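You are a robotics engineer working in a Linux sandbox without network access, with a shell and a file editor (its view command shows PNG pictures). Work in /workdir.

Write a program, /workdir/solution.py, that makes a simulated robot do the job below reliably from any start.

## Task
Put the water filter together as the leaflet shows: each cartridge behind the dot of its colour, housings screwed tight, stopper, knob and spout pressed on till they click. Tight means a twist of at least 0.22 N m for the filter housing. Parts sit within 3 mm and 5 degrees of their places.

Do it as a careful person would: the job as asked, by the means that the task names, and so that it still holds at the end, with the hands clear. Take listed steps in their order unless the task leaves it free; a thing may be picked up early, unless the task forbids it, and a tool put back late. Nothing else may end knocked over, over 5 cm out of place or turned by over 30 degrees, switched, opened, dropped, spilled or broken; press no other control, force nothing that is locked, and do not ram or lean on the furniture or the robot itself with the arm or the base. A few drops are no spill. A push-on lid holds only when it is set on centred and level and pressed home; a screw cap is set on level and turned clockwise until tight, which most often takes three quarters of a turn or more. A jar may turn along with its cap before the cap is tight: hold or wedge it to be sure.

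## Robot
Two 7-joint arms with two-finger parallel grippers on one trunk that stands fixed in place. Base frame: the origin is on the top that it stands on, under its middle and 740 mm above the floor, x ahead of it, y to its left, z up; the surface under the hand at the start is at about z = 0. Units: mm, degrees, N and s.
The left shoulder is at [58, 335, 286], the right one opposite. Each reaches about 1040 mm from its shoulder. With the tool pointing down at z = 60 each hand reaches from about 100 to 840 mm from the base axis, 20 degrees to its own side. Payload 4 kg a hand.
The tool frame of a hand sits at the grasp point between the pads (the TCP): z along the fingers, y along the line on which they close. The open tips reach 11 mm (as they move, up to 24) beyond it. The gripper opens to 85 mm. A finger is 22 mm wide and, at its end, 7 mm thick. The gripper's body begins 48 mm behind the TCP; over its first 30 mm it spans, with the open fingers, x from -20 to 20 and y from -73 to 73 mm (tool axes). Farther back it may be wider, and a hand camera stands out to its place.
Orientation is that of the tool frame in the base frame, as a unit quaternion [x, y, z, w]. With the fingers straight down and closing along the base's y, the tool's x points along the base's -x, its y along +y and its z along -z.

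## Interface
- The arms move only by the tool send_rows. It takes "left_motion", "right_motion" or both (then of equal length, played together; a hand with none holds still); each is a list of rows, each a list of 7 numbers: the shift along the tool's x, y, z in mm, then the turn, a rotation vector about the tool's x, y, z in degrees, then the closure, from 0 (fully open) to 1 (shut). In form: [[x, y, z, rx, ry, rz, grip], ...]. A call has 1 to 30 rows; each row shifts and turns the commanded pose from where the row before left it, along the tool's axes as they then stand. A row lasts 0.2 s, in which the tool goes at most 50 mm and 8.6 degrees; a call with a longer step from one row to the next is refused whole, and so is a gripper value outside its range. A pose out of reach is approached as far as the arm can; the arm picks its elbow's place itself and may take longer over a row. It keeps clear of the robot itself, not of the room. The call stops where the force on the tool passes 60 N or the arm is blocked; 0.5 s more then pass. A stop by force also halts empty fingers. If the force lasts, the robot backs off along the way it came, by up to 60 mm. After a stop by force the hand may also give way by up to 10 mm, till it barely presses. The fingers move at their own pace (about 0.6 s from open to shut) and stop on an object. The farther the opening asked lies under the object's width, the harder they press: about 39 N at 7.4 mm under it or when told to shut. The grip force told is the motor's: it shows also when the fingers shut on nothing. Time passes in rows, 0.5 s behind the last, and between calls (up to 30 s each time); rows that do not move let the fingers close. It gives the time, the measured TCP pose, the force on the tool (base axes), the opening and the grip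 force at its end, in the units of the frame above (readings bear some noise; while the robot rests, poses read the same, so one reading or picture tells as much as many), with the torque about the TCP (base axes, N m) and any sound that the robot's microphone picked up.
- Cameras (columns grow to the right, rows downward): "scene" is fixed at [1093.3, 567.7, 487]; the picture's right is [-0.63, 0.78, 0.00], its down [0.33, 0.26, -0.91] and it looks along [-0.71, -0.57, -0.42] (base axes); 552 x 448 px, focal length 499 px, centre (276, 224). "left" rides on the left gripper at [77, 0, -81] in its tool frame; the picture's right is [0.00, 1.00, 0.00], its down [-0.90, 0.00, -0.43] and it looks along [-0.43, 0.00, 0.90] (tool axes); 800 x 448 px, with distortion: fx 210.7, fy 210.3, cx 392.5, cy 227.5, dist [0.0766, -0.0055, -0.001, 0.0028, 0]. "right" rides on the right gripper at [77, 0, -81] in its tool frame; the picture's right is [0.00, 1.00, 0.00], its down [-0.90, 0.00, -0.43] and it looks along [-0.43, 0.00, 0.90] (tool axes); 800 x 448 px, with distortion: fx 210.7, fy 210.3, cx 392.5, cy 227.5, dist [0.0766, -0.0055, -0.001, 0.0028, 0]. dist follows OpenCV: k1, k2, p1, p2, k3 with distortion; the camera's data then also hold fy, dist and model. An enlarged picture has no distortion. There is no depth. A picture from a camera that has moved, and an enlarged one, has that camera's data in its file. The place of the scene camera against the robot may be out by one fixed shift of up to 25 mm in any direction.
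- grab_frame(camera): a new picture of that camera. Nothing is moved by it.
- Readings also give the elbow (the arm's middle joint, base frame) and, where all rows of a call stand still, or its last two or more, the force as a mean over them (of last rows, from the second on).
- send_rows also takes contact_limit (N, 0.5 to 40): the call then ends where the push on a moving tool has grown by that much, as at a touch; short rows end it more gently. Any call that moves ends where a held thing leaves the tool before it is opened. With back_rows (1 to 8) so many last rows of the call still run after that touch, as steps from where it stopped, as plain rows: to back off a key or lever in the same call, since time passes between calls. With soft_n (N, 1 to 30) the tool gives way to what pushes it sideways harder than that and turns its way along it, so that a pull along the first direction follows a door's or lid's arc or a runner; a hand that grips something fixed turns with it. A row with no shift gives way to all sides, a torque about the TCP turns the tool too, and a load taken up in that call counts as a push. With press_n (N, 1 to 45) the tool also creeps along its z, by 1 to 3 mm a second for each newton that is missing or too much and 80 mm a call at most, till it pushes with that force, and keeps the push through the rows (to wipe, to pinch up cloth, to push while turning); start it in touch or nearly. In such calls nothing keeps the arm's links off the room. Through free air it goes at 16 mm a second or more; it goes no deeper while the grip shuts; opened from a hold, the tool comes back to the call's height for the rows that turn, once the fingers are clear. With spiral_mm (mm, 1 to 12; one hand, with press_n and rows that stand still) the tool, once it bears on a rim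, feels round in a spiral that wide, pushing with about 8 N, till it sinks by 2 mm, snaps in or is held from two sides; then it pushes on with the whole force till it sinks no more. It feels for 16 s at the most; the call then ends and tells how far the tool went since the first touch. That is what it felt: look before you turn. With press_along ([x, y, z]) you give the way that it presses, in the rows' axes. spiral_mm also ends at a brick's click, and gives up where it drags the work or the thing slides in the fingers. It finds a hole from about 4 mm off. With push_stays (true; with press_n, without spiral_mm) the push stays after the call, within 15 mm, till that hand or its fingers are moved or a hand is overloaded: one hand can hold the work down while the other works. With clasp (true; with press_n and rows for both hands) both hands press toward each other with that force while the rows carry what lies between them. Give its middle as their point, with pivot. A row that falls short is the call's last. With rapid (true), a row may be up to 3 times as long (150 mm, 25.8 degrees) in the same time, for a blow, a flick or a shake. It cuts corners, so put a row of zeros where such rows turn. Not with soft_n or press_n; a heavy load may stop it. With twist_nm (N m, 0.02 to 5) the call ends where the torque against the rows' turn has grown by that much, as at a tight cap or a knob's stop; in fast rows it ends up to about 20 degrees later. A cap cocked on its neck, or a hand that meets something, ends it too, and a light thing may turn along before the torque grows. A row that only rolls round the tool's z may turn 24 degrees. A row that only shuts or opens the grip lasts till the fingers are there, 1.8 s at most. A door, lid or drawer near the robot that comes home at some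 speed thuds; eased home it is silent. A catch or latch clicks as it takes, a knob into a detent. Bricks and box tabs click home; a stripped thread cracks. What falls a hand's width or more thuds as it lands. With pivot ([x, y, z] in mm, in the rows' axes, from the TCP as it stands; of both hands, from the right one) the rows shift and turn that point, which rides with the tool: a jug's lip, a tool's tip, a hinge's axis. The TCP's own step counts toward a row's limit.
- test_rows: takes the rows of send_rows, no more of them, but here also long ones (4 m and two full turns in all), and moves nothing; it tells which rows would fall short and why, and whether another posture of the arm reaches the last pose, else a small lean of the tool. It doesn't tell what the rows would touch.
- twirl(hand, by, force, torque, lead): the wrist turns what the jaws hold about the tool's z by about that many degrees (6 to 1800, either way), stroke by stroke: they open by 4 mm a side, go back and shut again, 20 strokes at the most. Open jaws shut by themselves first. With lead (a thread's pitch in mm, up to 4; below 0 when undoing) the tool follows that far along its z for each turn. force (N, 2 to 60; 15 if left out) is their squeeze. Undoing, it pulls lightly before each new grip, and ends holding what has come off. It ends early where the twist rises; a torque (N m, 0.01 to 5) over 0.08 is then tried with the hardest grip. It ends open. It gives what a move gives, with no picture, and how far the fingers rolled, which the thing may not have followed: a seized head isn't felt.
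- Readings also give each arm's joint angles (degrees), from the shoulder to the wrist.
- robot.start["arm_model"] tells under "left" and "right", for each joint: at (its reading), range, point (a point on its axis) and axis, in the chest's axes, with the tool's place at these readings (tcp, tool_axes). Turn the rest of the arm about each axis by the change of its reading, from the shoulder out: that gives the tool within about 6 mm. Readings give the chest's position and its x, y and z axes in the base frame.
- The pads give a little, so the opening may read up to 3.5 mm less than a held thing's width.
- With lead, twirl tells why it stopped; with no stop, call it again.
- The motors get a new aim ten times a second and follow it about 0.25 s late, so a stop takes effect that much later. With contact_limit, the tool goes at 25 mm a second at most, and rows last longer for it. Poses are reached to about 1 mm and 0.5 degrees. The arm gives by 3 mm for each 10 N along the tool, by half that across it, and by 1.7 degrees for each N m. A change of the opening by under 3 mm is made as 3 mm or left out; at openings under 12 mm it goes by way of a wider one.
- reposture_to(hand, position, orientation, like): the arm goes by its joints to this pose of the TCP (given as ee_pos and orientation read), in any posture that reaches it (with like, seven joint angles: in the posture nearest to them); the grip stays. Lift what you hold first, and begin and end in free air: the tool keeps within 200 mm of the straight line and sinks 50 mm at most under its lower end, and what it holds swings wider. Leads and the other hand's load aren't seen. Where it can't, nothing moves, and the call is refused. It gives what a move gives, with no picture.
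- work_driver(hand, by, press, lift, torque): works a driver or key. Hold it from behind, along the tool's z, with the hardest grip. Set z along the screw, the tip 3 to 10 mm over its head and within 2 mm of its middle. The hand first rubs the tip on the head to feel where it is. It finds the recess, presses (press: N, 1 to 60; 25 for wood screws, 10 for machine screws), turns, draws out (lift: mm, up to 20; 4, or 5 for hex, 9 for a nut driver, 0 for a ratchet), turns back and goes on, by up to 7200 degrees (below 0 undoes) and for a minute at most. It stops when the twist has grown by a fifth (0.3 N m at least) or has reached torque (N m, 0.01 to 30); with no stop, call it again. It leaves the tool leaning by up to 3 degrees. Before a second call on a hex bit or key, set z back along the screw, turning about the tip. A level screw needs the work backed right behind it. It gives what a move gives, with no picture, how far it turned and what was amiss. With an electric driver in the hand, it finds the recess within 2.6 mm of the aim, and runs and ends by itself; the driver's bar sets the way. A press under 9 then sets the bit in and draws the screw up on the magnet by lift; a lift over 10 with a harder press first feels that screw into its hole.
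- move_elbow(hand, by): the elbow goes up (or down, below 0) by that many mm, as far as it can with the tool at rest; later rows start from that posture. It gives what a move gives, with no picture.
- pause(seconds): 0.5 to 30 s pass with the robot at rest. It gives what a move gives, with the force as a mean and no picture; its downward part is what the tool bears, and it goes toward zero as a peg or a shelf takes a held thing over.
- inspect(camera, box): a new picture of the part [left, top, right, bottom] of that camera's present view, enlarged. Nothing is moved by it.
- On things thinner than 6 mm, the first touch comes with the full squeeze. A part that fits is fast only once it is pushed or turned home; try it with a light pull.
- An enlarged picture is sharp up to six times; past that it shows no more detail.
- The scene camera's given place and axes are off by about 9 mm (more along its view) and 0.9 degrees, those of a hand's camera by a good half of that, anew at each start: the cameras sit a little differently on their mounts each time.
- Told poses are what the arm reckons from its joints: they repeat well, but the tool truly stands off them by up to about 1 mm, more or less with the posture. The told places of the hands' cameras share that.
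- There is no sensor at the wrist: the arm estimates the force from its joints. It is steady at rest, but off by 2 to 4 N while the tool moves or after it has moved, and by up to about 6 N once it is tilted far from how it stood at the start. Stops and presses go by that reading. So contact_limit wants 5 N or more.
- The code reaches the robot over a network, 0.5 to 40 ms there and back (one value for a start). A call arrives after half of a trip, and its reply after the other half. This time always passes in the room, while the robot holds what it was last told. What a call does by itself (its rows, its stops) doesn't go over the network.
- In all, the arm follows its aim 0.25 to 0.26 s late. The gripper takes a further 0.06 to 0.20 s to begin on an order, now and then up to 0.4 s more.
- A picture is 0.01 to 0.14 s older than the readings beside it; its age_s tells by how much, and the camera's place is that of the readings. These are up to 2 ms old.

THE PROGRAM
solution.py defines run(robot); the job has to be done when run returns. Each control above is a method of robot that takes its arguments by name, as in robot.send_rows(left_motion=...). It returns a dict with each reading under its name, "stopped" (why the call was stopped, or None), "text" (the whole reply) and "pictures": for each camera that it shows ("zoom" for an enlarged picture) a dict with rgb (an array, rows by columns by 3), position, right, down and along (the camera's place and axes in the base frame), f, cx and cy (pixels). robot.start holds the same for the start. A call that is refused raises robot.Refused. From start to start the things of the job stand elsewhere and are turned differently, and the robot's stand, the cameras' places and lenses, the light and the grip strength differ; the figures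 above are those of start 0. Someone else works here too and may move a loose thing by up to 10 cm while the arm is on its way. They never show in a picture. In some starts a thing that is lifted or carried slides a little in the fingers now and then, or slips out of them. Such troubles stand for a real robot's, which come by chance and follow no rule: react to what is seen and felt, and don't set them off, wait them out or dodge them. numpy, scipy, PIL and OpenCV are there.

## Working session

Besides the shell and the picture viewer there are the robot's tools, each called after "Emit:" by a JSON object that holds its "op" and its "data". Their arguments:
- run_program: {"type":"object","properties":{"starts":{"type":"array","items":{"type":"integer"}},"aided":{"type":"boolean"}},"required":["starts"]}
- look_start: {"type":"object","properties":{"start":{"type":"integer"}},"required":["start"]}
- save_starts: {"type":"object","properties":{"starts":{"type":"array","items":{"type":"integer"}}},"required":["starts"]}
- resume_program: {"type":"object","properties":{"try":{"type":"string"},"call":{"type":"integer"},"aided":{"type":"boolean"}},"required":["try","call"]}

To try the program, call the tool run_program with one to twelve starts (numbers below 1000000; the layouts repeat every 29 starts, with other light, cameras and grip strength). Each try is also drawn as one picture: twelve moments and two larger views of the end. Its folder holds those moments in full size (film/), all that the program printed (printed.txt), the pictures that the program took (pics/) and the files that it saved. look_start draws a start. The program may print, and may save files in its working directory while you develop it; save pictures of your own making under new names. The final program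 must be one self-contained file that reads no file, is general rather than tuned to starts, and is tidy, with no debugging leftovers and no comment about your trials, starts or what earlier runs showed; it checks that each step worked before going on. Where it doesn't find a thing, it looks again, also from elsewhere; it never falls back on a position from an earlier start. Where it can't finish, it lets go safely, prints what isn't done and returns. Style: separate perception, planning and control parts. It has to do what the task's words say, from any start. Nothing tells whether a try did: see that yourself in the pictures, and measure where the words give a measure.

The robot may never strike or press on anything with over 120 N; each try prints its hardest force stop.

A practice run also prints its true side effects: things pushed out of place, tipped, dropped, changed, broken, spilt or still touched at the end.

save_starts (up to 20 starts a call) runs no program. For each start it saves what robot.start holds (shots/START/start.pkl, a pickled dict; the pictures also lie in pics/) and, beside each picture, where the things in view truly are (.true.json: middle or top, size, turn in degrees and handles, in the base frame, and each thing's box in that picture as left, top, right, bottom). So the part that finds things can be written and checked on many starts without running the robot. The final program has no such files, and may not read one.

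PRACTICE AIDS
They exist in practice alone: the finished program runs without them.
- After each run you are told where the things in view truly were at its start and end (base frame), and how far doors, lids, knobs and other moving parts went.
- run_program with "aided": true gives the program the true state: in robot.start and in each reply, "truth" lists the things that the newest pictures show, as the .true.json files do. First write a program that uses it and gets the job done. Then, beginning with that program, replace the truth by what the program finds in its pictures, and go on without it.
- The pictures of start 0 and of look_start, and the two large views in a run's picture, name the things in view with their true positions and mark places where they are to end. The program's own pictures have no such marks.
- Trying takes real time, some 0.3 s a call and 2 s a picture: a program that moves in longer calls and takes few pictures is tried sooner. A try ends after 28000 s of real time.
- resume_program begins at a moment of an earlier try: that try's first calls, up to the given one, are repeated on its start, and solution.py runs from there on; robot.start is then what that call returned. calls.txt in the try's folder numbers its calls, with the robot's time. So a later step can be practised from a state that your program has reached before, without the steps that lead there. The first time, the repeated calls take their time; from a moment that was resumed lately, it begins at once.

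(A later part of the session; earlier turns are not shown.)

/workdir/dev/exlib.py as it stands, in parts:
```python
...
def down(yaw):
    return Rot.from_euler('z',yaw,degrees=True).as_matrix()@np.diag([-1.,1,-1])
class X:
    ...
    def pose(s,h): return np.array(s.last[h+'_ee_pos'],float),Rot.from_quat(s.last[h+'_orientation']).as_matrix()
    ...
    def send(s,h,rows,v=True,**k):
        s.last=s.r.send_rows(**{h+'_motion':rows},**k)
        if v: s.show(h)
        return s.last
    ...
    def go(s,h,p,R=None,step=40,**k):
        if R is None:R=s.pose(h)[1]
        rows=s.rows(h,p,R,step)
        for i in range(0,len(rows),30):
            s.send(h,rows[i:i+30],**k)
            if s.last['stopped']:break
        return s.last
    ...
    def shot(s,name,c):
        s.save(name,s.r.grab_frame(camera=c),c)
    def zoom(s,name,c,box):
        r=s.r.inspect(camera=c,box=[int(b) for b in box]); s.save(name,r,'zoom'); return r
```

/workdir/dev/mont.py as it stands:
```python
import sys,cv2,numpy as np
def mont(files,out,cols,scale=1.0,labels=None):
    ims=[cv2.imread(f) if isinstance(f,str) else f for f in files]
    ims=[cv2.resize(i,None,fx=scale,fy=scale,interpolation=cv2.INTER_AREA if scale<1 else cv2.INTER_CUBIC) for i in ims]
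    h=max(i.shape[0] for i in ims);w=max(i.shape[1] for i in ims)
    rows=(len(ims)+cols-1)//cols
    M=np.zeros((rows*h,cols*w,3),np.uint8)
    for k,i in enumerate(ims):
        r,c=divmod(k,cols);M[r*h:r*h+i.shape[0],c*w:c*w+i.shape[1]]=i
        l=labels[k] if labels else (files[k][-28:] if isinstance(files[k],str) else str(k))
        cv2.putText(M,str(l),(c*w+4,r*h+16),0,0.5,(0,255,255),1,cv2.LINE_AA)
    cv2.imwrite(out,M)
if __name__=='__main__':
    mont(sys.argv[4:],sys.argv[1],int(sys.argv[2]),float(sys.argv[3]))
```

Emit:
{"op": "run_program", "data": {"starts": [6], "aided": true}}

```text
start 6: the program ran to its end; ended at 2 s after 10 calls; force stops 0; side effects: none; picture: runs/004_start6/film.png
truly, at the start (base frame, mm): sealing ring middle [662.0, 182.0, 19.0], turned 161.0 degrees; white cartridge middle [726.0, 44.0, 44.0], turned 178.0 degrees; sealing ring middle [588.0, 208.0, 19.0], turned 161.0 degrees; black cartridge middle [742.0, -72.0, 44.0], turned -155.0 degrees; sealing ring middle [515.0, 234.0, 19.0], turned 161.0 degrees; orange cartridge middle [823.0, 53.0, 44.0], turned -161.0 degrees; filter housing middle [206.0, 33.0, 62.0], turned 153.0 degrees; filter housing middle [236.0, -80.0, 62.0], turned 167.0 degrees; filter housing middle [103.0, -29.0, 27.0], turned -98.0 degrees; filter spout middle [317.0, 182.0, 73.0], turned 157.0 degrees; drain stopper middle [397.0, 149.0, 25.0], turned 157.0 degrees; tap knob middle [361.0, 72.0, 11.0], turned 71.0 degrees; small block middle [365.0, 162.0, 11.0], turned 157.0 degrees; filter leaflet middle [443.0, -254.0, 133.0], turned -173.0 degrees; ribbed board middle [588.0, 208.0, 9.0], turned 161.0 degrees
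truly, at the end (base frame, mm): sealing ring middle [662.0, 182.0, 19.0], turned 161.0 degrees; white cartridge middle [726.0, 44.0, 44.0], turned 178.0 degrees; sealing ring middle [588.0, 208.0, 19.0], turned 161.0 degrees; black cartridge middle [742.0, -72.0, 44.0], turned -155.0 degrees; sealing ring middle [515.0, 234.0, 19.0], turned 161.0 degrees; orange cartridge middle [823.0, 53.0, 44.0], turned -161.0 degrees; filter housing middle [206.0, 33.0, 62.0], turned 153.0 degrees; filter housing middle [236.0, -80.0, 62.0], turned 167.0 degrees; filter housing middle [103.0, -29.0, 27.0], turned -98.0 degrees; filter spout middle [317.0, 182.0, 73.0], turned 157.0 degrees; drain stopper middle [397.0, 149.0, 25.0], turned 157.0 degrees; tap knob middle [361.0, 72.0, 11.0], turned 71.0 degrees; filter leaflet middle [443.0, -254.0, 133.0], turned -173.0 degrees; small block middle [365.0, 162.0, 11.0], turned 157.0 degrees; ribbed board middle [588.0, 208.0, 9.0], turned 161.0 degrees
t': 'left hand would fall short: row 1 (row 1: joint 4 at its end (1 is at the shoulder); short by 375.0 mm and 0.0 degrees; no clear posture reaches the last pose from here)', 'left hand would fall short': 'row 1 (row 1: joint 4 at its end (1 is at the shoulder); short by 375.0 mm and 0.0 degrees; no clear posture reaches the last pose from here)', 'truth': [{'name': 'sealing ring', 'centre': [662.0, 182.0, 19.0], 'size': [56.0, 56.0, 4.0], 'yaw': 161.0, 'tilt': 0, 'foot_top_z': [17.0, 21.0]}, {'name': 'white cartridge', 'centre': [726.0, 44.0, 44.0], 'size': [36.0, 34.0, 88.0], 'yaw': 178.0, 'tilt': 0, 'foot_top_z': [0.0, 88.0]}, {'name': 'sealing ring', 'centre': [588.0, 208.0, 19.0], 'size': [56.0, 56.0, 4.0], 'yaw': 161.0, 'tilt': 0, 'foot_top_z': [17.0, 21.0]}, {'name': 'black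 cartridge', 'centre': [742.0, -72.0, 44.0], 'size': [36.0, 34.0, 88.0], 'yaw': -155.0, 'tilt': 0, 'foot_top_z': [0.0, 88.0]}, {'name': 'sealing ring', 'centre': [515.0, 234.0, 19.0], 'size': [56.0, 56.0, 4.0], 'yaw': 161.0, 'tilt': 0, 'foot_top_z': [17.0, 21.0]}, {'name': 'orange cartridge', 'centre': [823.0, 53.0, 44.0], 'size': [36.0, 34.0, 88.0], 'yaw': -161.0, 'tilt': 0, 'foot_top_z': [0.0, 88.0]}, {'name': 'filter housing', 'centre': [206.0, 33.0, 62.0], 'size': [57.0, 57.0, 124.0], 'yaw': 153.0, 'tilt': 0, 'foot_top_z': [0.0, 124.0]}, {'name': 'filter housing', 'centre': [236.0, -80.0, 62.0], 'size': [57.0, 57.0, 124.0], 'yaw': 167.0, 'tilt': 0, 'foot_top_z': [0.0, 124.0]}, {'name': 'filter housing', 'centre': [103.0, -29.0, 27.0], 'size': [57.0, 57.0, 124.0], 'yaw': -98.0, 'tilt': 91, 'foot_top_z': [-2.0, 57.0]}, {'name': 'filter spout', 'centre': [317.0, 182.0, 73.0], 'size': [66.0, 32.0, 124.0], 'yaw': 157.0, 'tilt': 0, 'foot_top_z': [11.0, 135.0]}, {'name': 'drain stopper', 'centre': [397.0, 149.0, 25.0], 'size': [18.0, 18.0, 29.0], 'yaw': 157.0, 'tilt': 0, 'foot_top_z': [11.0, 40.0]}, {'name': 'tap knob', 'centre': [361.0, 72.0, 11.0], 'size': [29.0, 29.0, 21.0], 'yaw': 71.0, 'tilt': 0, 'foot_top_z': [0.0, 21.0]}, {'name': 'filter leaflet', 'centre': [443.0, -254.0, 133.0], 'size': [420.0, 193.0, 265.0], 'yaw': -173.0, 'tilt': 0, 'foot_top_z': [0.0, 265.0]}, {'name': 'small block', 'centre': [365.0, 162.0, 11.0], 'size': [120.0, 70.0, 22.0], 'yaw': 157.0, 'tilt': 0, 'foot_top_z': [0.0, 22.0]}, {'name': 'ribbed board', 'centre': [588.0, 208.0, 9.0], 'size': [230.0, 80.0, 17.0], 'yaw': 161.0, 'tilt': 0, 'foot_top_z': [0.0, 17.0]}], 'pictures': {}}
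['Refused', 'start']
```

```bash
cd /workdir; ls -R runs/004_start6 | head -60; cut -c1-900 runs/004_start6/printed.txt | head -70; cat runs/004_start6/calls.txt
```

```text
runs/004_start6:
calls.txt
film
film.png
pics
printed.txt
solution.py
z0.pkl
z0.png
z1.pkl
z1.png
z2.pkl
z2.png
z3.pkl
z3.png
z4.pkl
z4.png
z5.pkl
z5.png
z6.pkl
z6.png

runs/004_start6/film:
00_0s.png
01_0s.png
02_0s.png
03_0s.png
04_0s.png
05_0s.png
06_2s.png
07_2s.png
08_2s.png
09_2s.png
10_2s.png
11_2s.png

runs/004_start6/pics:
000_left.json
000_left.png
000_right.json
000_right.png
000_scene.json
000_scene.png
001_zoom.json
001_zoom.png
002_zoom.json
002_zoom.png
003_zoom.json
003_zoom.png
004_zoom.json
004_zoom.png
005_zoom.json
005_zoom.png
006_zoom.json
006_zoom.png
009_zoom.json
009_zoom.png
2.51 times; it has an f, cx and cy of its own dict_keys(['stopped', 'text', '2.51 times; it has an f, cx and cy of its own', 'truth', 'pictures']) {'position': array([976.4, 790.8, 459.9]), 'right': array([-0.7951,  0.6065,  0.    ]), 'down': array([ 0.2066,  0.2708, -0.9402]), 'along': array([-0.5702, -0.7475, -0.3406]), 'f': 1296.6, 'cx': 516.9, 'cy': 290.5, 'age_s': 0.017, 'rgb': (448, 552, 3)} 0.39884209632873535
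t 1.5 left [479.7, 99.6, 299.2] F [0.3, 0.0, 0.0] M [0.15, 0.23, -0.2] w 85.1 0.0 stop None {"left joints allow a turn about the tool's z of": [70.0, -340.0]}
time: 1.5
left_ee_pos: [479.7, 99.6, 299.2]
left_orientation: [0.0, 1.0, 0.002, -0.001]
left_contact_force: [0.3, 0.0, 0.0]
left_moment: [0.15, 0.23, -0.2]
left_gripper_width: 85.1
left_gripper_force: 0.0
left_joint angles: [4.3, 29.5, -41.3, 76.1, 19.3, 81.6, 135.3]
left_elbow: [264.0, 322.0, 653.9]
right_ee_pos: [444.8, -117.2, 325.3]
right_orientation: [0.0, 1.0, 0.0, 0.0]
right_contact_force: [0.0, -0.1, -0.1]
right_moment: [0.01, 0.01, 0.0]
right_gripper_width: 85.1
right_gripper_force: 0.0
right_joint angles: [4.4, 21.8, -36.4, 80.6, 12.9, 81.8, 139.4]
right_elbow: [211.9, -325.1, 678.0]
left joints allow a turn about the tool's z of: [70.0, -340.0]
chest position: [-0.2, 0.0, 286.0]
chest axes: [[1.0, 0.0, 0.0], [0.0, 1.0, 0.0], [0.0, 0.0, 1.0]] dict_keys(['stopped', 'text', 'time', 'left_ee_pos', 'left_orientation', 'left_contact_force', 'left_moment', 'left_gripper_width', 'left_gripper_force', 'left_joint angles', 'left_elbow', 'right_ee_pos', 'right_orientation', 'right_contact_force', 'right_moment', 'right_gripper_width', 'right_gripper_force', 'right_joint angles', 'right_elbow', "left joints allow a turn about the tool's z of", 'chest position', 'chest axes', 'truth', 'pictures']) dict_keys([]) 0.7774109840393066
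t 2.2 left [479.9, 100.2, 280.1] F [0.7, -0.2, 0.5] M [0.28, 0.03, -0.28] w 85.1 0.1 stop None {"left joints allow a turn about the tool's z of": [70.0, -340.0]}
0.42664504051208496
{'position': array([403.1, 100.6, 362.3]), 'right': array([3.e-04, 1.e+00, 6.e-04]), 'down': array([ 9.026e-01, -6.000e-04,  4.304e-01]), 'along': array([ 4.304e-01,  3.000e-04, -9.026e-01]), 'f': 332.4, 'cx': 391.7, 'cy': 334.3, 'age_s': 0.016, 'rgb': (448, 800, 3)} 0.5427272319793701
[{'name': 'sealing ring', 'centre': [662.0, 182.0, 19.0], 'size': [56.0, 56.0, 4.0], 'yaw': 161.0, 'tilt': 0, 'foot_top_z': [17.0, 21.0]}, {'name': 'white cartridge', 'centre': [726.0, 44.0, 44.0], 'size': [36.0, 34.0, 88.0], 'yaw': 178.0, 'tilt': 0, 'foot_top_z': [0.0, 88.0]}, {'name': 'sealing ring', 'centre': [588.0, 208.0, 19.0], 'size': [56.0, 56.0, 4.0], 'yaw': 161.0, 'tilt': 0, 'foot_top_z': [17.0, 21.0]}, {'name': 'black cartridge', 'centre': [742.0, -72.0, 44.0], 'size': [36.0, 34.0, 88.0], 'yaw': -155.0, 'tilt': 0, 'foot_top_z': [0.0, 88.0]}, {'name': 'sealing ring', 'centre': [515.0, 234.0, 19.0], 'size': [56.0, 56.0, 4.0], 'yaw': 161.0, 'tilt': 0, 'foot_top_z': [17.0, 21.0]}, {'name': 'orange cartridge', 'centre': [823.0, 53.0, 44.0], 'size': [36.0, 34.0, 88.0], 'yaw': -161.0, 'tilt': 0, 'foot_top_z': [0.0, 88.0]}, {'name': 'filter housing', 'centre': [206.0, 33.0, 62.0], 'si
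{'stopped': None, 'text': 'left hand would fall short: row 1 (row 1: joint 4 at its end (1 is at the shoulder); short by 375.0 mm and 0.0 degrees; no clear posture reaches the last pose from here)', 'left hand would fall short': 'row 1 (row 1: joint 4 at its end (1 is at the shoulder); short by 375.0 mm and 0.0 degrees; no clear posture reaches the last pose from here)', 'truth': [{'name': 'sealing ring', 'centre': [662.0, 182.0, 19.0], 'size': [56.0, 56.0, 4.0], 'yaw': 161.0, 'tilt': 0, 'foot_top_z': [17.0, 21.0]}, {'name': 'white cartridge', 'centre': [726.0, 44.0, 44.0], 'size': [36.0, 34.0, 88.0], 'yaw': 178.0, 'tilt': 0, 'foot_top_z': [0.0, 88.0]}, {'name': 'sealing ring', 'centre': [588.0, 208.0, 19.0], 'size': [56.0, 56.0, 4.0], 'yaw': 161.0, 'tilt': 0, 'foot_top_z': [17.0, 21.0]}, {'name': 'black cartridge', 'centre': [742.0, -72.0, 44.0], 'size': [36.0, 34.0, 88.0], 'yaw': -155.
['Refused', 'start']
1 0.0 s inspect
2 0.1 s inspect
3 0.1 s inspect
4 0.1 s inspect
5 0.1 s inspect
6 0.2 s inspect
7 1.5 s send_rows
8 2.2 s send_rows
9 2.2 s inspect
10 2.2 s test_rows
```

```bash
cd /workdir/runs/004_start6; python3 ../../dev/mont.py ../../dev/o/a.png 3 1.1 z0.png z1.png z2.png z3.png z4.png z5.png
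```

```text
(no output)
```

View /workdir/dev/o/a.png

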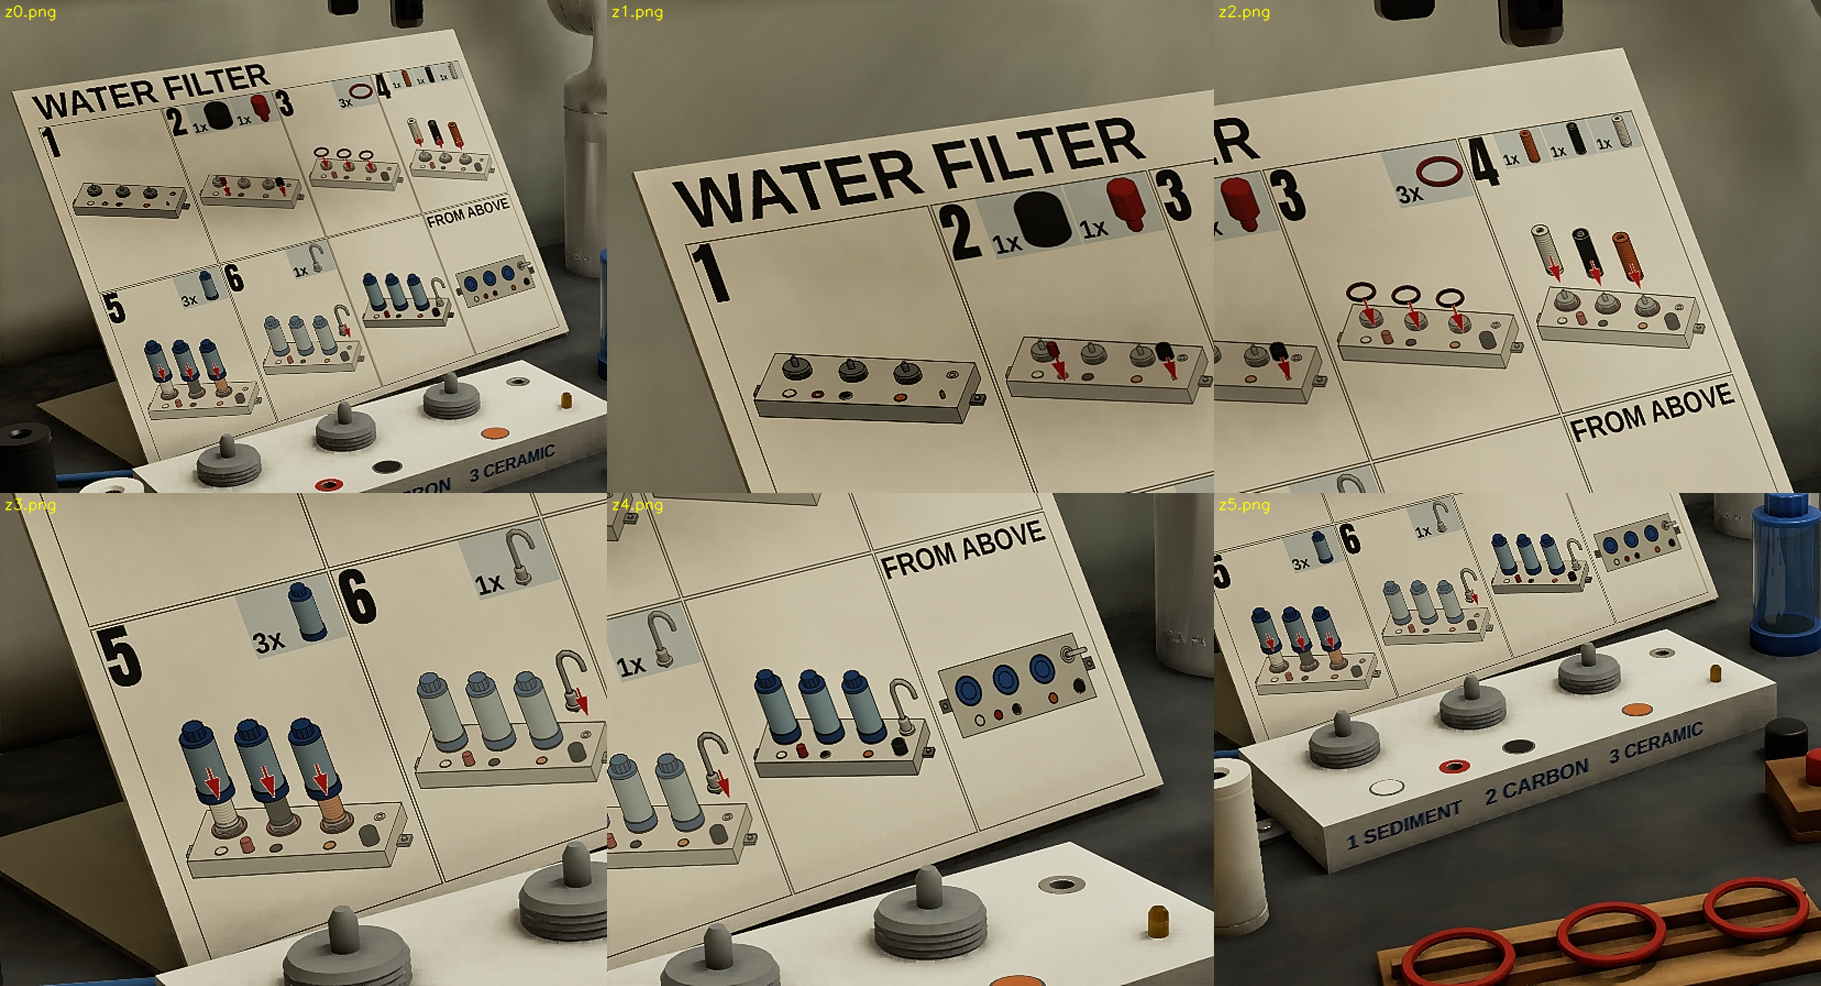

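View /workdir/runs/004_start6/z6.png

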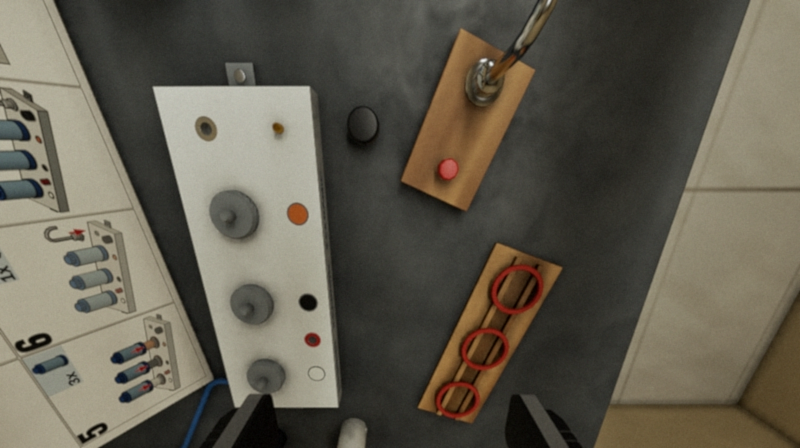

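View /workdir/runs/004_start6/film.png

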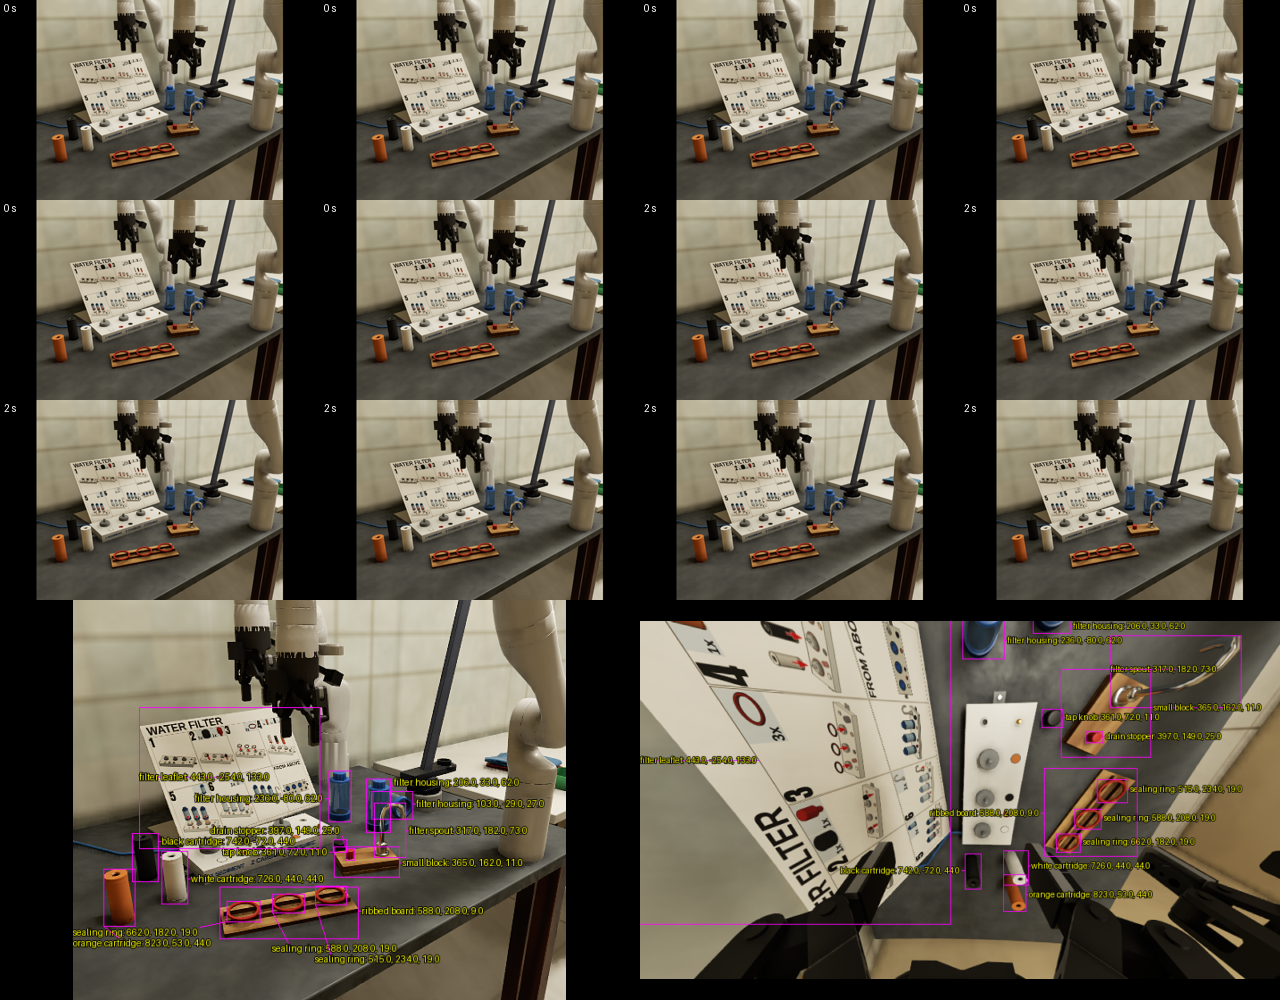

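```bash
cd /workdir; cat >> dev/exlib.py <<'E'
def proj(p,P):
    P=np.atleast_2d(P).astype(float)-p['position']; x=P@p['right'];y=P@p['down'];z=P@p['along'];x=x/z;y=y/z
    if 'dist' in p:
        k1,k2,p1,p2,k3=p['dist'];r=x*x+y*y;k=1+k1*r+k2*r*r+k3*r**3
        x,y=x*k+2*p1*x*y+p2*(r+2*x*x),y*k+p1*(r+2*y*y)+2*p2*x*y
    return np.c_[p['f']*x+p['cx'],p.get('fy',p['f'])*y+p['cy']]
def camof(x,h):
    p,R=x.pose(h); c=dict(x.r.start['pictures'][h]); R0=Rot.from_quat(x.r.start[h+'_orientation']).as_matrix();p0=np.array(x.r.start[h+'_ee_pos'])
    T=R@R0.T
    c['position']=p+T@(c['position']-p0)
    for k in('right','down','along'):c[k]=T@c[k]
    return c
def zoomat(x,name,h,P,half):
    c=camof(x,h);u=proj(c,P)[0];d=np.linalg.norm(np.array(P)-c['position']);r=max(half/d*c['f'],37)
    b=[u[0]-r*1.78,u[1]-r,u[0]+r*1.78,u[1]+r]
    return x.zoom(name,h,[max(b[0],0),max(b[1],0),min(b[2],800),min(b[3],448)])
def lookpose(P,dist,yaw,tilt):
    R=down(yaw)@Rot.from_euler('y',tilt,degrees=True).as_matrix()
    return np.array(P)-dist*(R@np.array([-0.43,0,0.9]))-R@np.array([77,0,-81.]),R
E
cat dev/exlib.py - > solution.py <<'E'
def run(robot):
    x=X(robot)
    x.go('right',[330,-400,420],down(0))
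    C=np.array([470,-20,30.])
    for i,(yaw,tilt,d) in enumerate([(0,0,300),(-45,10,280),(-90,0,280),(-90,25,260),(-135,10,280),(-180,0,300),(-90,-20,300),(40,15,300)]):
        p,R=lookpose(C,d,yaw,tilt)
        x.go('left',p,R); x.send('left',[[0]*7]*2,v=False)
        print(x.last['left_joint angles'],x.last["left joints allow a turn about the tool's z of"])
        x.shot(f'f{i}','left'); zoomat(x,f'a{i}','left',C,110)
        for j,dx in enumerate((-110,0,110)):
            zoomat(x,f'b{i}_{j}','left',C+[dx,0,0],60)
    for n,P,yaw,hf in [('knob',[361,72,11],-60,25),('stop',[397,149,25],-90,25),('spout',[317,182,73],-113,80),('ring',[515,234,19],-100,35),('cart',[726,44,44],-20,60),('hous',[206,33,62],-150,80),('lie',[103,-29,27],-188,70)]:
        for k,(tilt,d) in enumerate([(-25,260),(25,300)]):
            p,R=lookpose(P,d,yaw,tilt)
            x.go('left',[x.pose('left')[0][0],x.pose('left')[0][1],260]); x.go('left',[p[0],p[1],260],R); x.go('left',p,R); x.send('left',[[0]*7]*2,v=False)
            zoomat(x,f'{n}{k}','left',P,hf)
E
```

```text
(no output)
```

Emit:
{"op": "run_program", "data": {"starts": [6]}}

```text
start 6: the program ran to its end; ended at 84 s after 127 calls; force stops 0; side effects: none; picture: runs/005_start6/film.png
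truly, at the start (base frame, mm): sealing ring middle [662.0, 182.0, 19.0], turned 161.0 degrees; white cartridge middle [726.0, 44.0, 44.0], turned 178.0 degrees; sealing ring middle [588.0, 208.0, 19.0], turned 161.0 degrees; black cartridge middle [742.0, -72.0, 44.0], turned -155.0 degrees; sealing ring middle [515.0, 234.0, 19.0], turned 161.0 degrees; orange cartridge middle [823.0, 53.0, 44.0], turned -161.0 degrees; filter housing middle [206.0, 33.0, 62.0], turned 153.0 degrees; filter housing middle [236.0, -80.0, 62.0], turned 167.0 degrees; filter housing middle [103.0, -29.0, 27.0], turned -98.0 degrees; filter spout middle [317.0, 182.0, 73.0], turned 157.0 degrees; drain stopper middle [397.0, 149.0, 25.0], turned 157.0 degrees; tap knob middle [361.0, 72.0, 11.0], turned 71.0 degrees; small block middle [365.0, 162.0, 11.0], turned 157.0 degrees; filter leaflet middle [443.0, -254.0, 133.0], turned -173.0 degrees; ribbed board middle [588.0, 208.0, 9.0], turned 161.0 degrees
truly, at the end (base frame, mm): sealing ring middle [662.0, 182.0, 19.0], turned 161.0 degrees; white cartridge middle [726.0, 44.0, 44.0], turned 178.0 degrees; sealing ring middle [588.0, 208.0, 19.0], turned 161.0 degrees; black cartridge middle [742.0, -72.0, 44.0], turned -155.0 degrees; sealing ring middle [515.0, 234.0, 19.0], turned 161.0 degrees; orange cartridge middle [823.0, 53.0, 44.0], turned -161.0 degrees; filter housing middle [206.0, 33.0, 62.0], turned 153.0 degrees; filter housing middle [236.0, -80.0, 62.0], turned 167.0 degrees; filter housing middle [103.0, -29.0, 27.0], turned -98.0 degrees; filter spout middle [317.0, 182.0, 73.0], turned 157.0 degrees; drain stopper middle [397.0, 149.0, 25.0], turned 157.0 degrees; tap knob middle [361.0, 72.0, 11.0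], turned 71.0 degrees; small block middle [365.0, 162.0, 11.0], turned 157.0 degrees; filter leaflet middle [443.0, -254.0, 133.0], turned -173.0 degrees; ribbed board middle [588.0, 208.0, 9.0], turned 161.0 degrees
t press of base, trunk or arm so far': '128 N', 'stops so far': 3}
t 76.6 left [422.0, 52.6, 258.7] F [0.8, -0.7, -0.1] M [0.12, 0.08, -0.12] w 85.1 0.1 stop None {'left hand out of reach, approached as far as the arm can': 'row 2 (row 2: joint 6, 7 at its end (1 is at the shoulder); short by 8.0 mm and 3.0 degrees)', "left joints allow a turn about the tool's z of": [0.0, -360.0], 'hardest press of base, trunk or arm so far': '128 N', 'stops so far': 3}
t 78.2 left [422.1, 52.9, 259.4] F [0.8, -0.7, -0.1] M [0.13, 0.14, -0.03] w 85.1 0.2 stop None {"left joints allow a turn about the tool's z of": [0.0, -360.0], 'hardest press of base, trunk or arm so far': '128 N', 'stops so far': 3}
t 78.9 left [419.3, 52.0, 259.6] F [1.3, -0.2, -0.7] M [0.1, 0.15, -0.01] w 85.1 0.0 stop None {'left hand out of reach, approached as far as the arm can': 'row 1 (row 1: joint 6, 7 at its end (1 is at the shoulder); short by 15.0 mm and 7.0 degrees)', "left joints allow a turn about the tool's z of": [0.0, -360.0], 'hardest press of base, trunk or arm so far': '128 N', 'stops so far': 3}
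t 79.6 left [415.9, 50.6, 257.8] F [1.5, -0.3, -0.9] M [0.15, 0.22, -0.08] w 85.1 0.0 stop None {'left hand out of reach, approached as far as the arm can': 'row 1 (row 1: joint 6, 7 at its end (1 is at the shoulder); short by 18.0 mm and 7.0 degrees)', "left joints allow a turn about the tool's z of": [0.0, -360.0], 'hardest press of base, trunk or arm so far': '128 N', 'stops so far': 3}
t 81.3 left [415.9, 50.7, 260.1] F [1.8, -1.3, -0.5] M [0.25, 0.22, -0.11] w 85.1 0.1 stop None {"left joints allow a turn about the tool's z of": [0.0, -360.0], 'hardest press of base, trunk or arm so far': '128 N', 'stops so far': 3}
t 82.0 left [396.1, 46.6, 259.7] F [0.2, -0.6, 0.3] M [0.34, -0.07, -0.03] w 85.1 0.1 stop None {'left hand out of reach, approached as far as the arm can': 'row 1 (row 1: joint 6, 7 at its end (1 is at the shoulder); short by 7.0 mm and 3.0 degrees)', "left joints allow a turn about the tool's z of": [0.0, -360.0], 'hardest press of base, trunk or arm so far': '128 N', 'stops so far': 3}
t 82.9 left [366.5, 41.3, 255.4] F [2.0, -0.9, 0.3] M [0.26, 0.29, -0.17] w 85.1 0.1 stop None {'left hand out of reach, approached as far as the arm can': 'row 2 (row 2: joint 6, 7 at its end (1 is at the shoulder); short by 26.0 mm and 8.0 degrees)', "left joints allow a turn about the tool's z of": [0.0, -360.0], 'hardest press of base, trunk or arm so far': '128 N', 'stops so far': 3}
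```

```bash
cd /workdir/runs/005_start6; cut -c1-330 printed.txt | sed "s/\"left joints allow a turn about the tool's z of\"/roll/; s/hardest press of base, trunk or arm so far/hp/; s/left hand out of reach, approached as far as the arm can/OOR/; s/(1 is at the shoulder)//; s/ M \[[^]]*\] w [0-9. ]*//" | head -75
```

```text
t 2.2 right [440.4, -114.0, 330.0] F [0.3, -0.3, 0.8]stop stopped in row 2 (right hand): the arm was blocked (upper arm on something outside); the commanded pose is now the measured one {"right joints allow a turn about the tool's z of": [330.0, -80.0], 'the right upper arm leant on something, 
t 4.5 left [416.8, -8.1, 220.2] F [0.3, 1.0, -0.2]stop stopped in row 6 (right hand): the arm was blocked (hand on the other arm); the commanded pose is now the measured one {'OOR': 'row 6 (row 6: the arm would meet the other arm; short by 11
[18.4, 34.0, -40.5, 84.9, 22.6, 68.2, 117.9] [90.0, -360.0]
t 6.5 left [422.1, -6.2, 218.8] F [-1.7, 3.5, 0.1]stop None {'OOR': 'row 2 (row 2: the arm would meet the other arm; short by 8.0 mm and 8.0 degrees)', roll: [60.0, -10.0], 'the right upper arm lea
[17.5, 35.2, -41.8, 83.7, 23.3, 69.4, 123.2] [60.0, -10.0]
t 10.8 left [466.9, 21.1, 201.0] F [0.5, 0.0, 0.2]stop None {'OOR': 'row 11 (row 11: joint 6, 7 at its end ; short by 3.0 mm and 4.0 degrees)', roll: [0.0, -360.0], 'the right upp
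[6.9, 80.1, -115.5, 79.7, 83.4, 117.4, 175.3] [0.0, -360.0]
t 12.5 left [466.4, 17.4, 199.8] F [0.5, -0.7, 0.3]stop None {'OOR': 'row 1 (row 1: joint 6, 7 at its end ; short by 16.0 mm and 5.0 degrees)', roll: [0.0, -360.0], 'the right u
[7.8, 79.8, -114.8, 78.9, 83.5, 117.7, 175.2] [0.0, -360.0]
t 14.3 left [464.9, 17.2, 200.0] F [0.7, -0.5, 0.5]stop None {'OOR': 'row 1 (row 1: joint 6, 7 at its end ; short by 5.0 mm and 7.0 degrees)', roll: [0.0, -360.0], 'the right up
[7.8, 79.8, -114.8, 79.2, 83.4, 117.7, 175.4] [0.0, -360.0]
t 16.1 left [465.0, 17.2, 200.0] F [0.6, -0.6, 0.7]stop None {'OOR': 'row 1 (row 1: joint 6, 7 at its end ; short by 7.0 mm and 8.0 degrees)', roll: [0.0, -360.0], 'the right up
[7.8, 79.9, -114.8, 79.2, 83.4, 117.7, 175.4] [0.0, -360.0]
t 18.1 left [466.4, 60.5, 193.8] F [1.0, 0.4, -0.1]stop None {'OOR': 'row 2 (row 2: joint 6, 7 at its end ; short by 8.0 mm and 3.0 degrees)', roll: [0.0, -360.0], 'the right u
[-1.9, 88.6, -127.9, 93.1, 86.5, 117.4, 175.4] [0.0, -360.0]
t 23.4 left [467.2, -2.1, 219.7] F [0.0, 2.2, 0.5]stop stopped in row 16 (right hand): the arm was blocked (hand on the other arm); the commanded pose is now the measured one {roll: [90.0, -310.0], 'the right upper arm leant on something, up to 130 N'
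[0.2, 66.3, -93.7, 72.7, 57.2, 94.4, 87.7] [90.0, -310.0]
t 25.6 left [466.6, -3.3, 259.7] F [0.7, 0.0, -0.2]stop None {roll: [90.0, -300.0], 'hp': '128 N', 'stops so far': 3}
t 28.3 left [313.2, 155.8, 259.4] F [1.6, -1.6, 0.3]stop None {roll: [60.0, -360.0], 'hp': '128 N', 'stops so far': 3}
t 29.7 left [311.0, 155.5, 134.8] F [0.6, -1.7, 0.5]stop None {roll: [60.0, -300.0], 'hp': '128 N', 'stops so far': 3}
t 32.0 left [311.5, 155.5, 260.2] F [1.1, -0.7, -0.8]stop None {roll: [60.0, -360.0], 'hp': '128 N', 'stops so far': 3}
t 33.9 left [369.8, 54.3, 260.2] F [0.0, 0.6, -0.1]stop None {'OOR': 'row 7 (row 7: the arm would meet the other arm; short by 13.0 mm and 5.0 degrees)', roll: [20.0, -210.0], 'hardest press of base,
t 34.6 left [370.5, 53.8, 257.3] F [-0.9, 0.2, 0.3]stop None {'OOR': 'row 1 (row 1: the arm would meet the other arm; short by 25.0 mm and 2.0 degrees)', roll: [20.0, -170.0], 'hardest press of base,
t 36.2 left [371.0, 53.9, 259.4] F [-1.0, 0.2, -0.4]stop None {roll: [20.0, -160.0], 'hp': '128 N', 'stops so far': 3}
t 38.3 left [395.5, 239.5, 259.4] F [0.4, -1.1, -0.7]stop None {'OOR': 'row 7 (row 7: joint 6, 7 at its end ; short by 7.0 mm and 2.0 degrees)', roll: [0.0, -360.0], 'hardest pr
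t 39.2 left [394.6, 239.3, 222.9] F [0.5, -0.9, 1.0]stop None {'OOR': 'row 2 (row 2: joint 6, 7 at its end ; short by 37.0 mm and 1.0 degrees)', roll: [0.0, -360.0], 'hardest pre
t 41.0 left [394.2, 239.5, 259.7] F [0.8, -0.8, 0.1]stop None {roll: [0.0, -360.0], 'hp': '128 N', 'stops so far': 3}
t 42.9 left [395.7, 129.3, 259.6] F [0.3, -0.3, -0.4]stop None {'OOR': 'row 7 (row 7: joint 6, 7 at its end ; short by 13.0 mm and 5.0 degrees)', roll: [0.0, -360.0], 'hardest p
t 43.8 left [396.8, 115.6, 217.9] F [0.5, -1.6, 0.0]stop None {roll: [0.0, -360.0], 'hp': '128 N', 'stops so far': 3}
t 45.7 left [395.8, 116.3, 239.9] F [0.5, -0.4, -0.7]stop None {'OOR': 'row 2 (row 2: joint 6, 7 at its end ; short by 20.0 mm and 0.0 degrees)', roll: [0.0, -360.0], 'hardest 
t 46.8 left [382.3, 162.6, 245.0] F [1.2, -0.8, 0.7]stop None {'OOR': 'row 3 (row 3: joint 6, 7 at its end ; short by 22.0 mm and 7.0 degrees)', roll: [0.0, -360.0], 'hardest pres
t 47.5 left [378.2, 172.7, 240.0] F [0.6, 0.4, 0.1]stop None {'OOR': 'row 1 (row 1: joint 6, 7 at its end ; short by 12.0 mm and 4.0 degrees)', roll: [0.0, -360.0], 'hardest pres
t 49.1 left [376.5, 171.9, 249.8] F [0.7, 0.7, -0.6]stop None {'OOR': 'row 1 (row 1: joint 6, 7 at its end ; short by 11.0 mm and 0.0 degrees)', roll: [0.0, -360.0], 'hardest pr
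t 50.4 left [304.9, 152.5, 260.2] F [1.2, -0.3, -0.8]stop None {roll: [0.0, -360.0], 'hp': '128 N', 'stops so far': 3}
t 51.1 left [303.5, 151.1, 265.2] F [1.0, 0.3, -2.0]stop None {roll: [0.0, -360.0], 'hp': '128 N', 'stops so far': 3}
t 52.8 left [303.6, 151.1, 259.9] F [-0.6, 0.4, -0.2]stop None {roll: [0.0, -360.0], 'hp': '128 N', 'stops so far': 3}
t 53.5 left [321.8, 166.2, 258.3] F [-0.1, -0.4, -0.9]stop None {'OOR': 'row 1 (row 1: joint 6, 7 at its end ; short by 13.0 mm and 2.0 degrees)', roll: [0.0, -360.0], 'hardes
t 54.2 left [328.7, 173.0, 253.4] F [0.7, 0.4, 0.4]stop None {'OOR': 'row 1 (row 1: joint 6, 7 at its end ; short by 25.0 mm and 4.0 degrees)', roll: [0.0, -360.0], 'hardest pr
t 56.0 left [326.7, 172.2, 258.9] F [1.1, 0.7, -1.0]stop None {roll: [0.0, -360.0], 'hp': '128 N', 'stops so far': 3}
t 56.7 left [326.7, 172.2, 258.7] F [1.2, 0.8, -0.8]stop None {'OOR': 'row 1 (row 1: joint 6, 7 at its end ; short by 39.0 mm and 2.0 degrees)', roll: [0.0, -360.0], 'hardest pr
t 57.4 left [328.8, 173.2, 257.5] F [0.2, 0.1, -0.9]stop None {'OOR': 'row 1 (row 1: joint 6, 7 at its end ; short by 35.0 mm and 2.0 degrees)', roll: [0.0, -360.0], 'hardest p
t 59.0 left [328.2, 173.0, 259.2] F [0.3, -0.3, -0.7]stop None {roll: [0.0, -360.0], 'hp': '128 N', 'stops so far': 3}
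t 62.3 left [636.6, 76.4, 258.5] F [0.2, -0.9, 0.3]stop None {roll: [40.0, -360.0], 'hp': '128 N', 'stops so far': 3}
t 63.4 left [634.7, 76.4, 168.6] F [1.0, 0.2, 0.4]stop None {roll: [50.0, -300.0], 'hp': '128 N', 'stops so far': 3}
t 65.4 left [635.1, 76.7, 260.6] F [1.0, -0.4, -0.9]stop None {roll: [40.0, -360.0], 'hp': '128 N', 'stops so far': 3}
t 67.3 left [690.5, 56.8, 260.2] F [-0.5, -0.1, -0.2]stop None {'OOR': 'row 4 (row 4: the arm is stretched; short by 15.0 mm and 6.0 degrees)', roll: [0.0, -340.0], 'hardest press of base, trunk or a
t 68.2 left [691.7, 56.7, 259.8] F [0.9, 0.3, -0.5]stop None {'OOR': 'row 1 (row 1: joint 4, 7 at its end ; short by 18.0 mm and 6.0 degrees)', roll: [0.0, -350.0], 'hardest pr
t 69.8 left [691.4, 56.6, 260.3] F [1.0, -0.4, -0.8]stop None {roll: [0.0, -350.0], 'hp': '128 N', 'stops so far': 3}
t 72.4 left [522.7, 66.1, 260.2] F [0.4, -1.1, 1.6]stop None {'OOR': 'row 8 (row 8: joint 6, 7 at its end ; short by 21.0 mm and 7.0 degrees)', roll: [0.0, -360.0], 'hardest pres
t 73.1 left [517.8, 65.5, 258.5] F [1.1, -1.0, 0.8]stop None {'OOR': 'row 1 (row 1: joint 6, 7 at its end ; short by 19.0 mm and 6.0 degrees)', roll: [0.0, -360.0], 'hardest press
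t 74.8 left [517.5, 65.5, 259.8] F [0.9, -1.0, 0.2]stop None {roll: [0.0, -360.0], 'hp': '128 N', 'stops so far': 3}
t 75.7 left [473.8, 59.7, 260.2] F [1.1, -0.4, 1.1]stop None {'OOR': 'row 2 (row 2: joint 6, 7 at its end ; short by 19.0 mm and 6.0 degrees)', roll: [0.0, -360.0], 'hardest pres
t 76.6 left [422.0, 52.6, 258.7] F [0.8, -0.7, -0.1]stop None {'OOR': 'row 2 (row 2: joint 6, 7 at its end ; short by 8.0 mm and 3.0 degrees)', roll: [0.0, -360.0], 'hardest pre
t 78.2 left [422.1, 52.9, 259.4] F [0.8, -0.7, -0.1]stop None {roll: [0.0, -360.0], 'hp': '128 N', 'stops so far': 3}
t 78.9 left [419.3, 52.0, 259.6] F [1.3, -0.2, -0.7]stop None {'OOR': 'row 1 (row 1: joint 6, 7 at its end ; short by 15.0 mm and 7.0 degrees)', roll: [0.0, -360.0], 'hardest pre
t 79.6 left [415.9, 50.6, 257.8] F [1.5, -0.3, -0.9]stop None {'OOR': 'row 1 (row 1: joint 6, 7 at its end ; short by 18.0 mm and 7.0 degrees)', roll: [0.0, -360.0], 'hardest pr
t 81.3 left [415.9, 50.7, 260.1] F [1.8, -1.3, -0.5]stop None {roll: [0.0, -360.0], 'hp': '128 N', 'stops so far': 3}
t 82.0 left [396.1, 46.6, 259.7] F [0.2, -0.6, 0.3]stop None {'OOR': 'row 1 (row 1: joint 6, 7 at its end ; short by 7.0 mm and 3.0 degrees)', roll: [0.0, -360.0], 'hardest pre
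t 82.9 left [366.5, 41.3, 255.4] F [2.0, -0.9, 0.3]stop None {'OOR': 'row 2 (row 2: joint 6, 7 at its end ; short by 26.0 mm and 8.0 degrees)', roll: [0.0, -360.0], 'hardest pre
```

View /workdir/runs/005_start6/film.png

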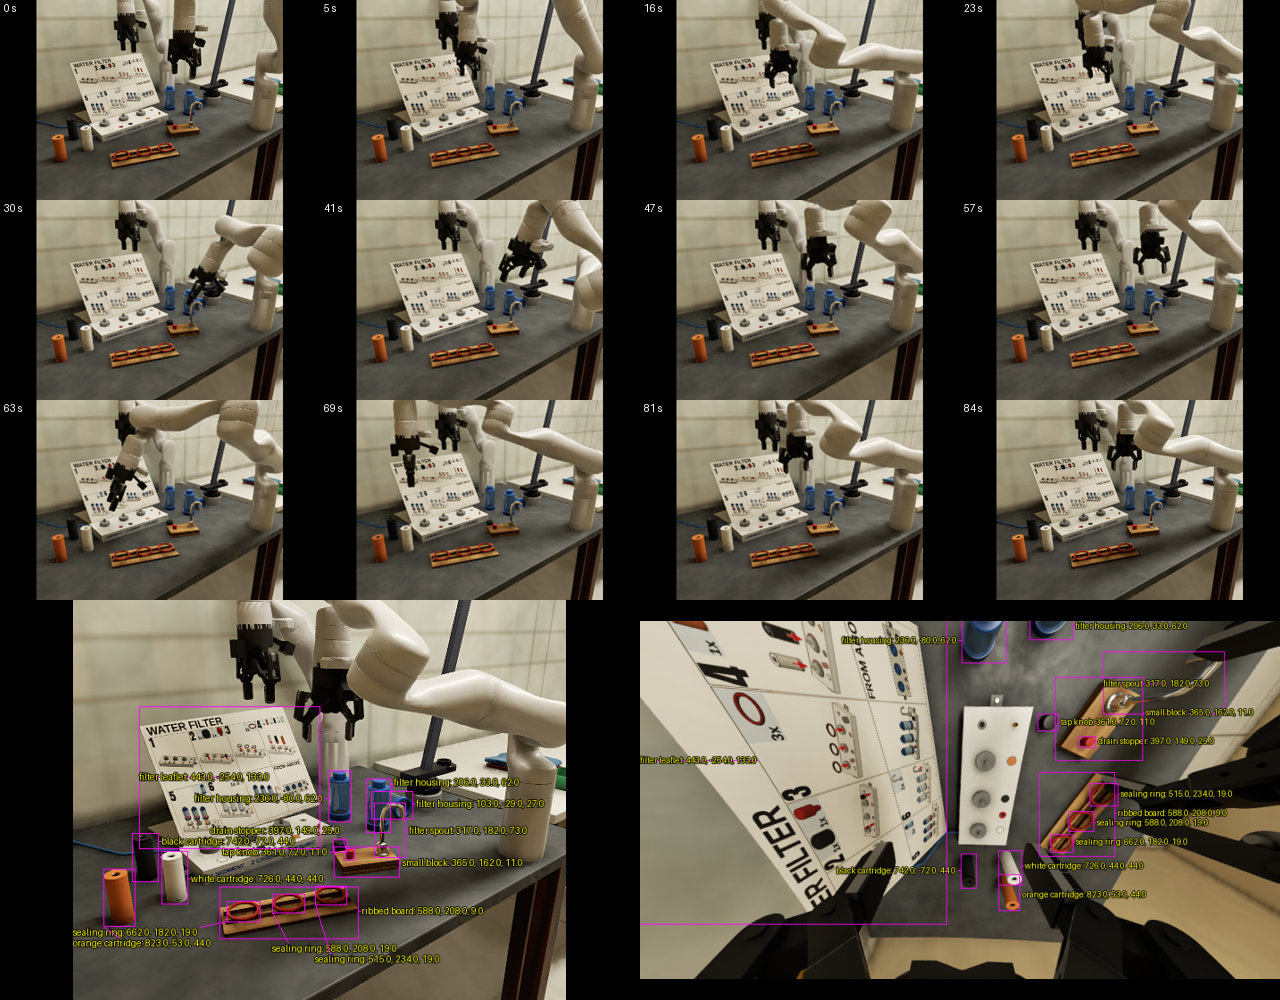

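```bash
cd /workdir/runs/005_start6; python3 ../../dev/mont.py ../../dev/o/a.png 3 0.75 b0_0.png b0_1.png b2_0.png b2_1.png b2_2.png knob0.png stop0.png spout0.png ring1.png cart0.png hous0.png lie1.png
```

```text
(no output)
```

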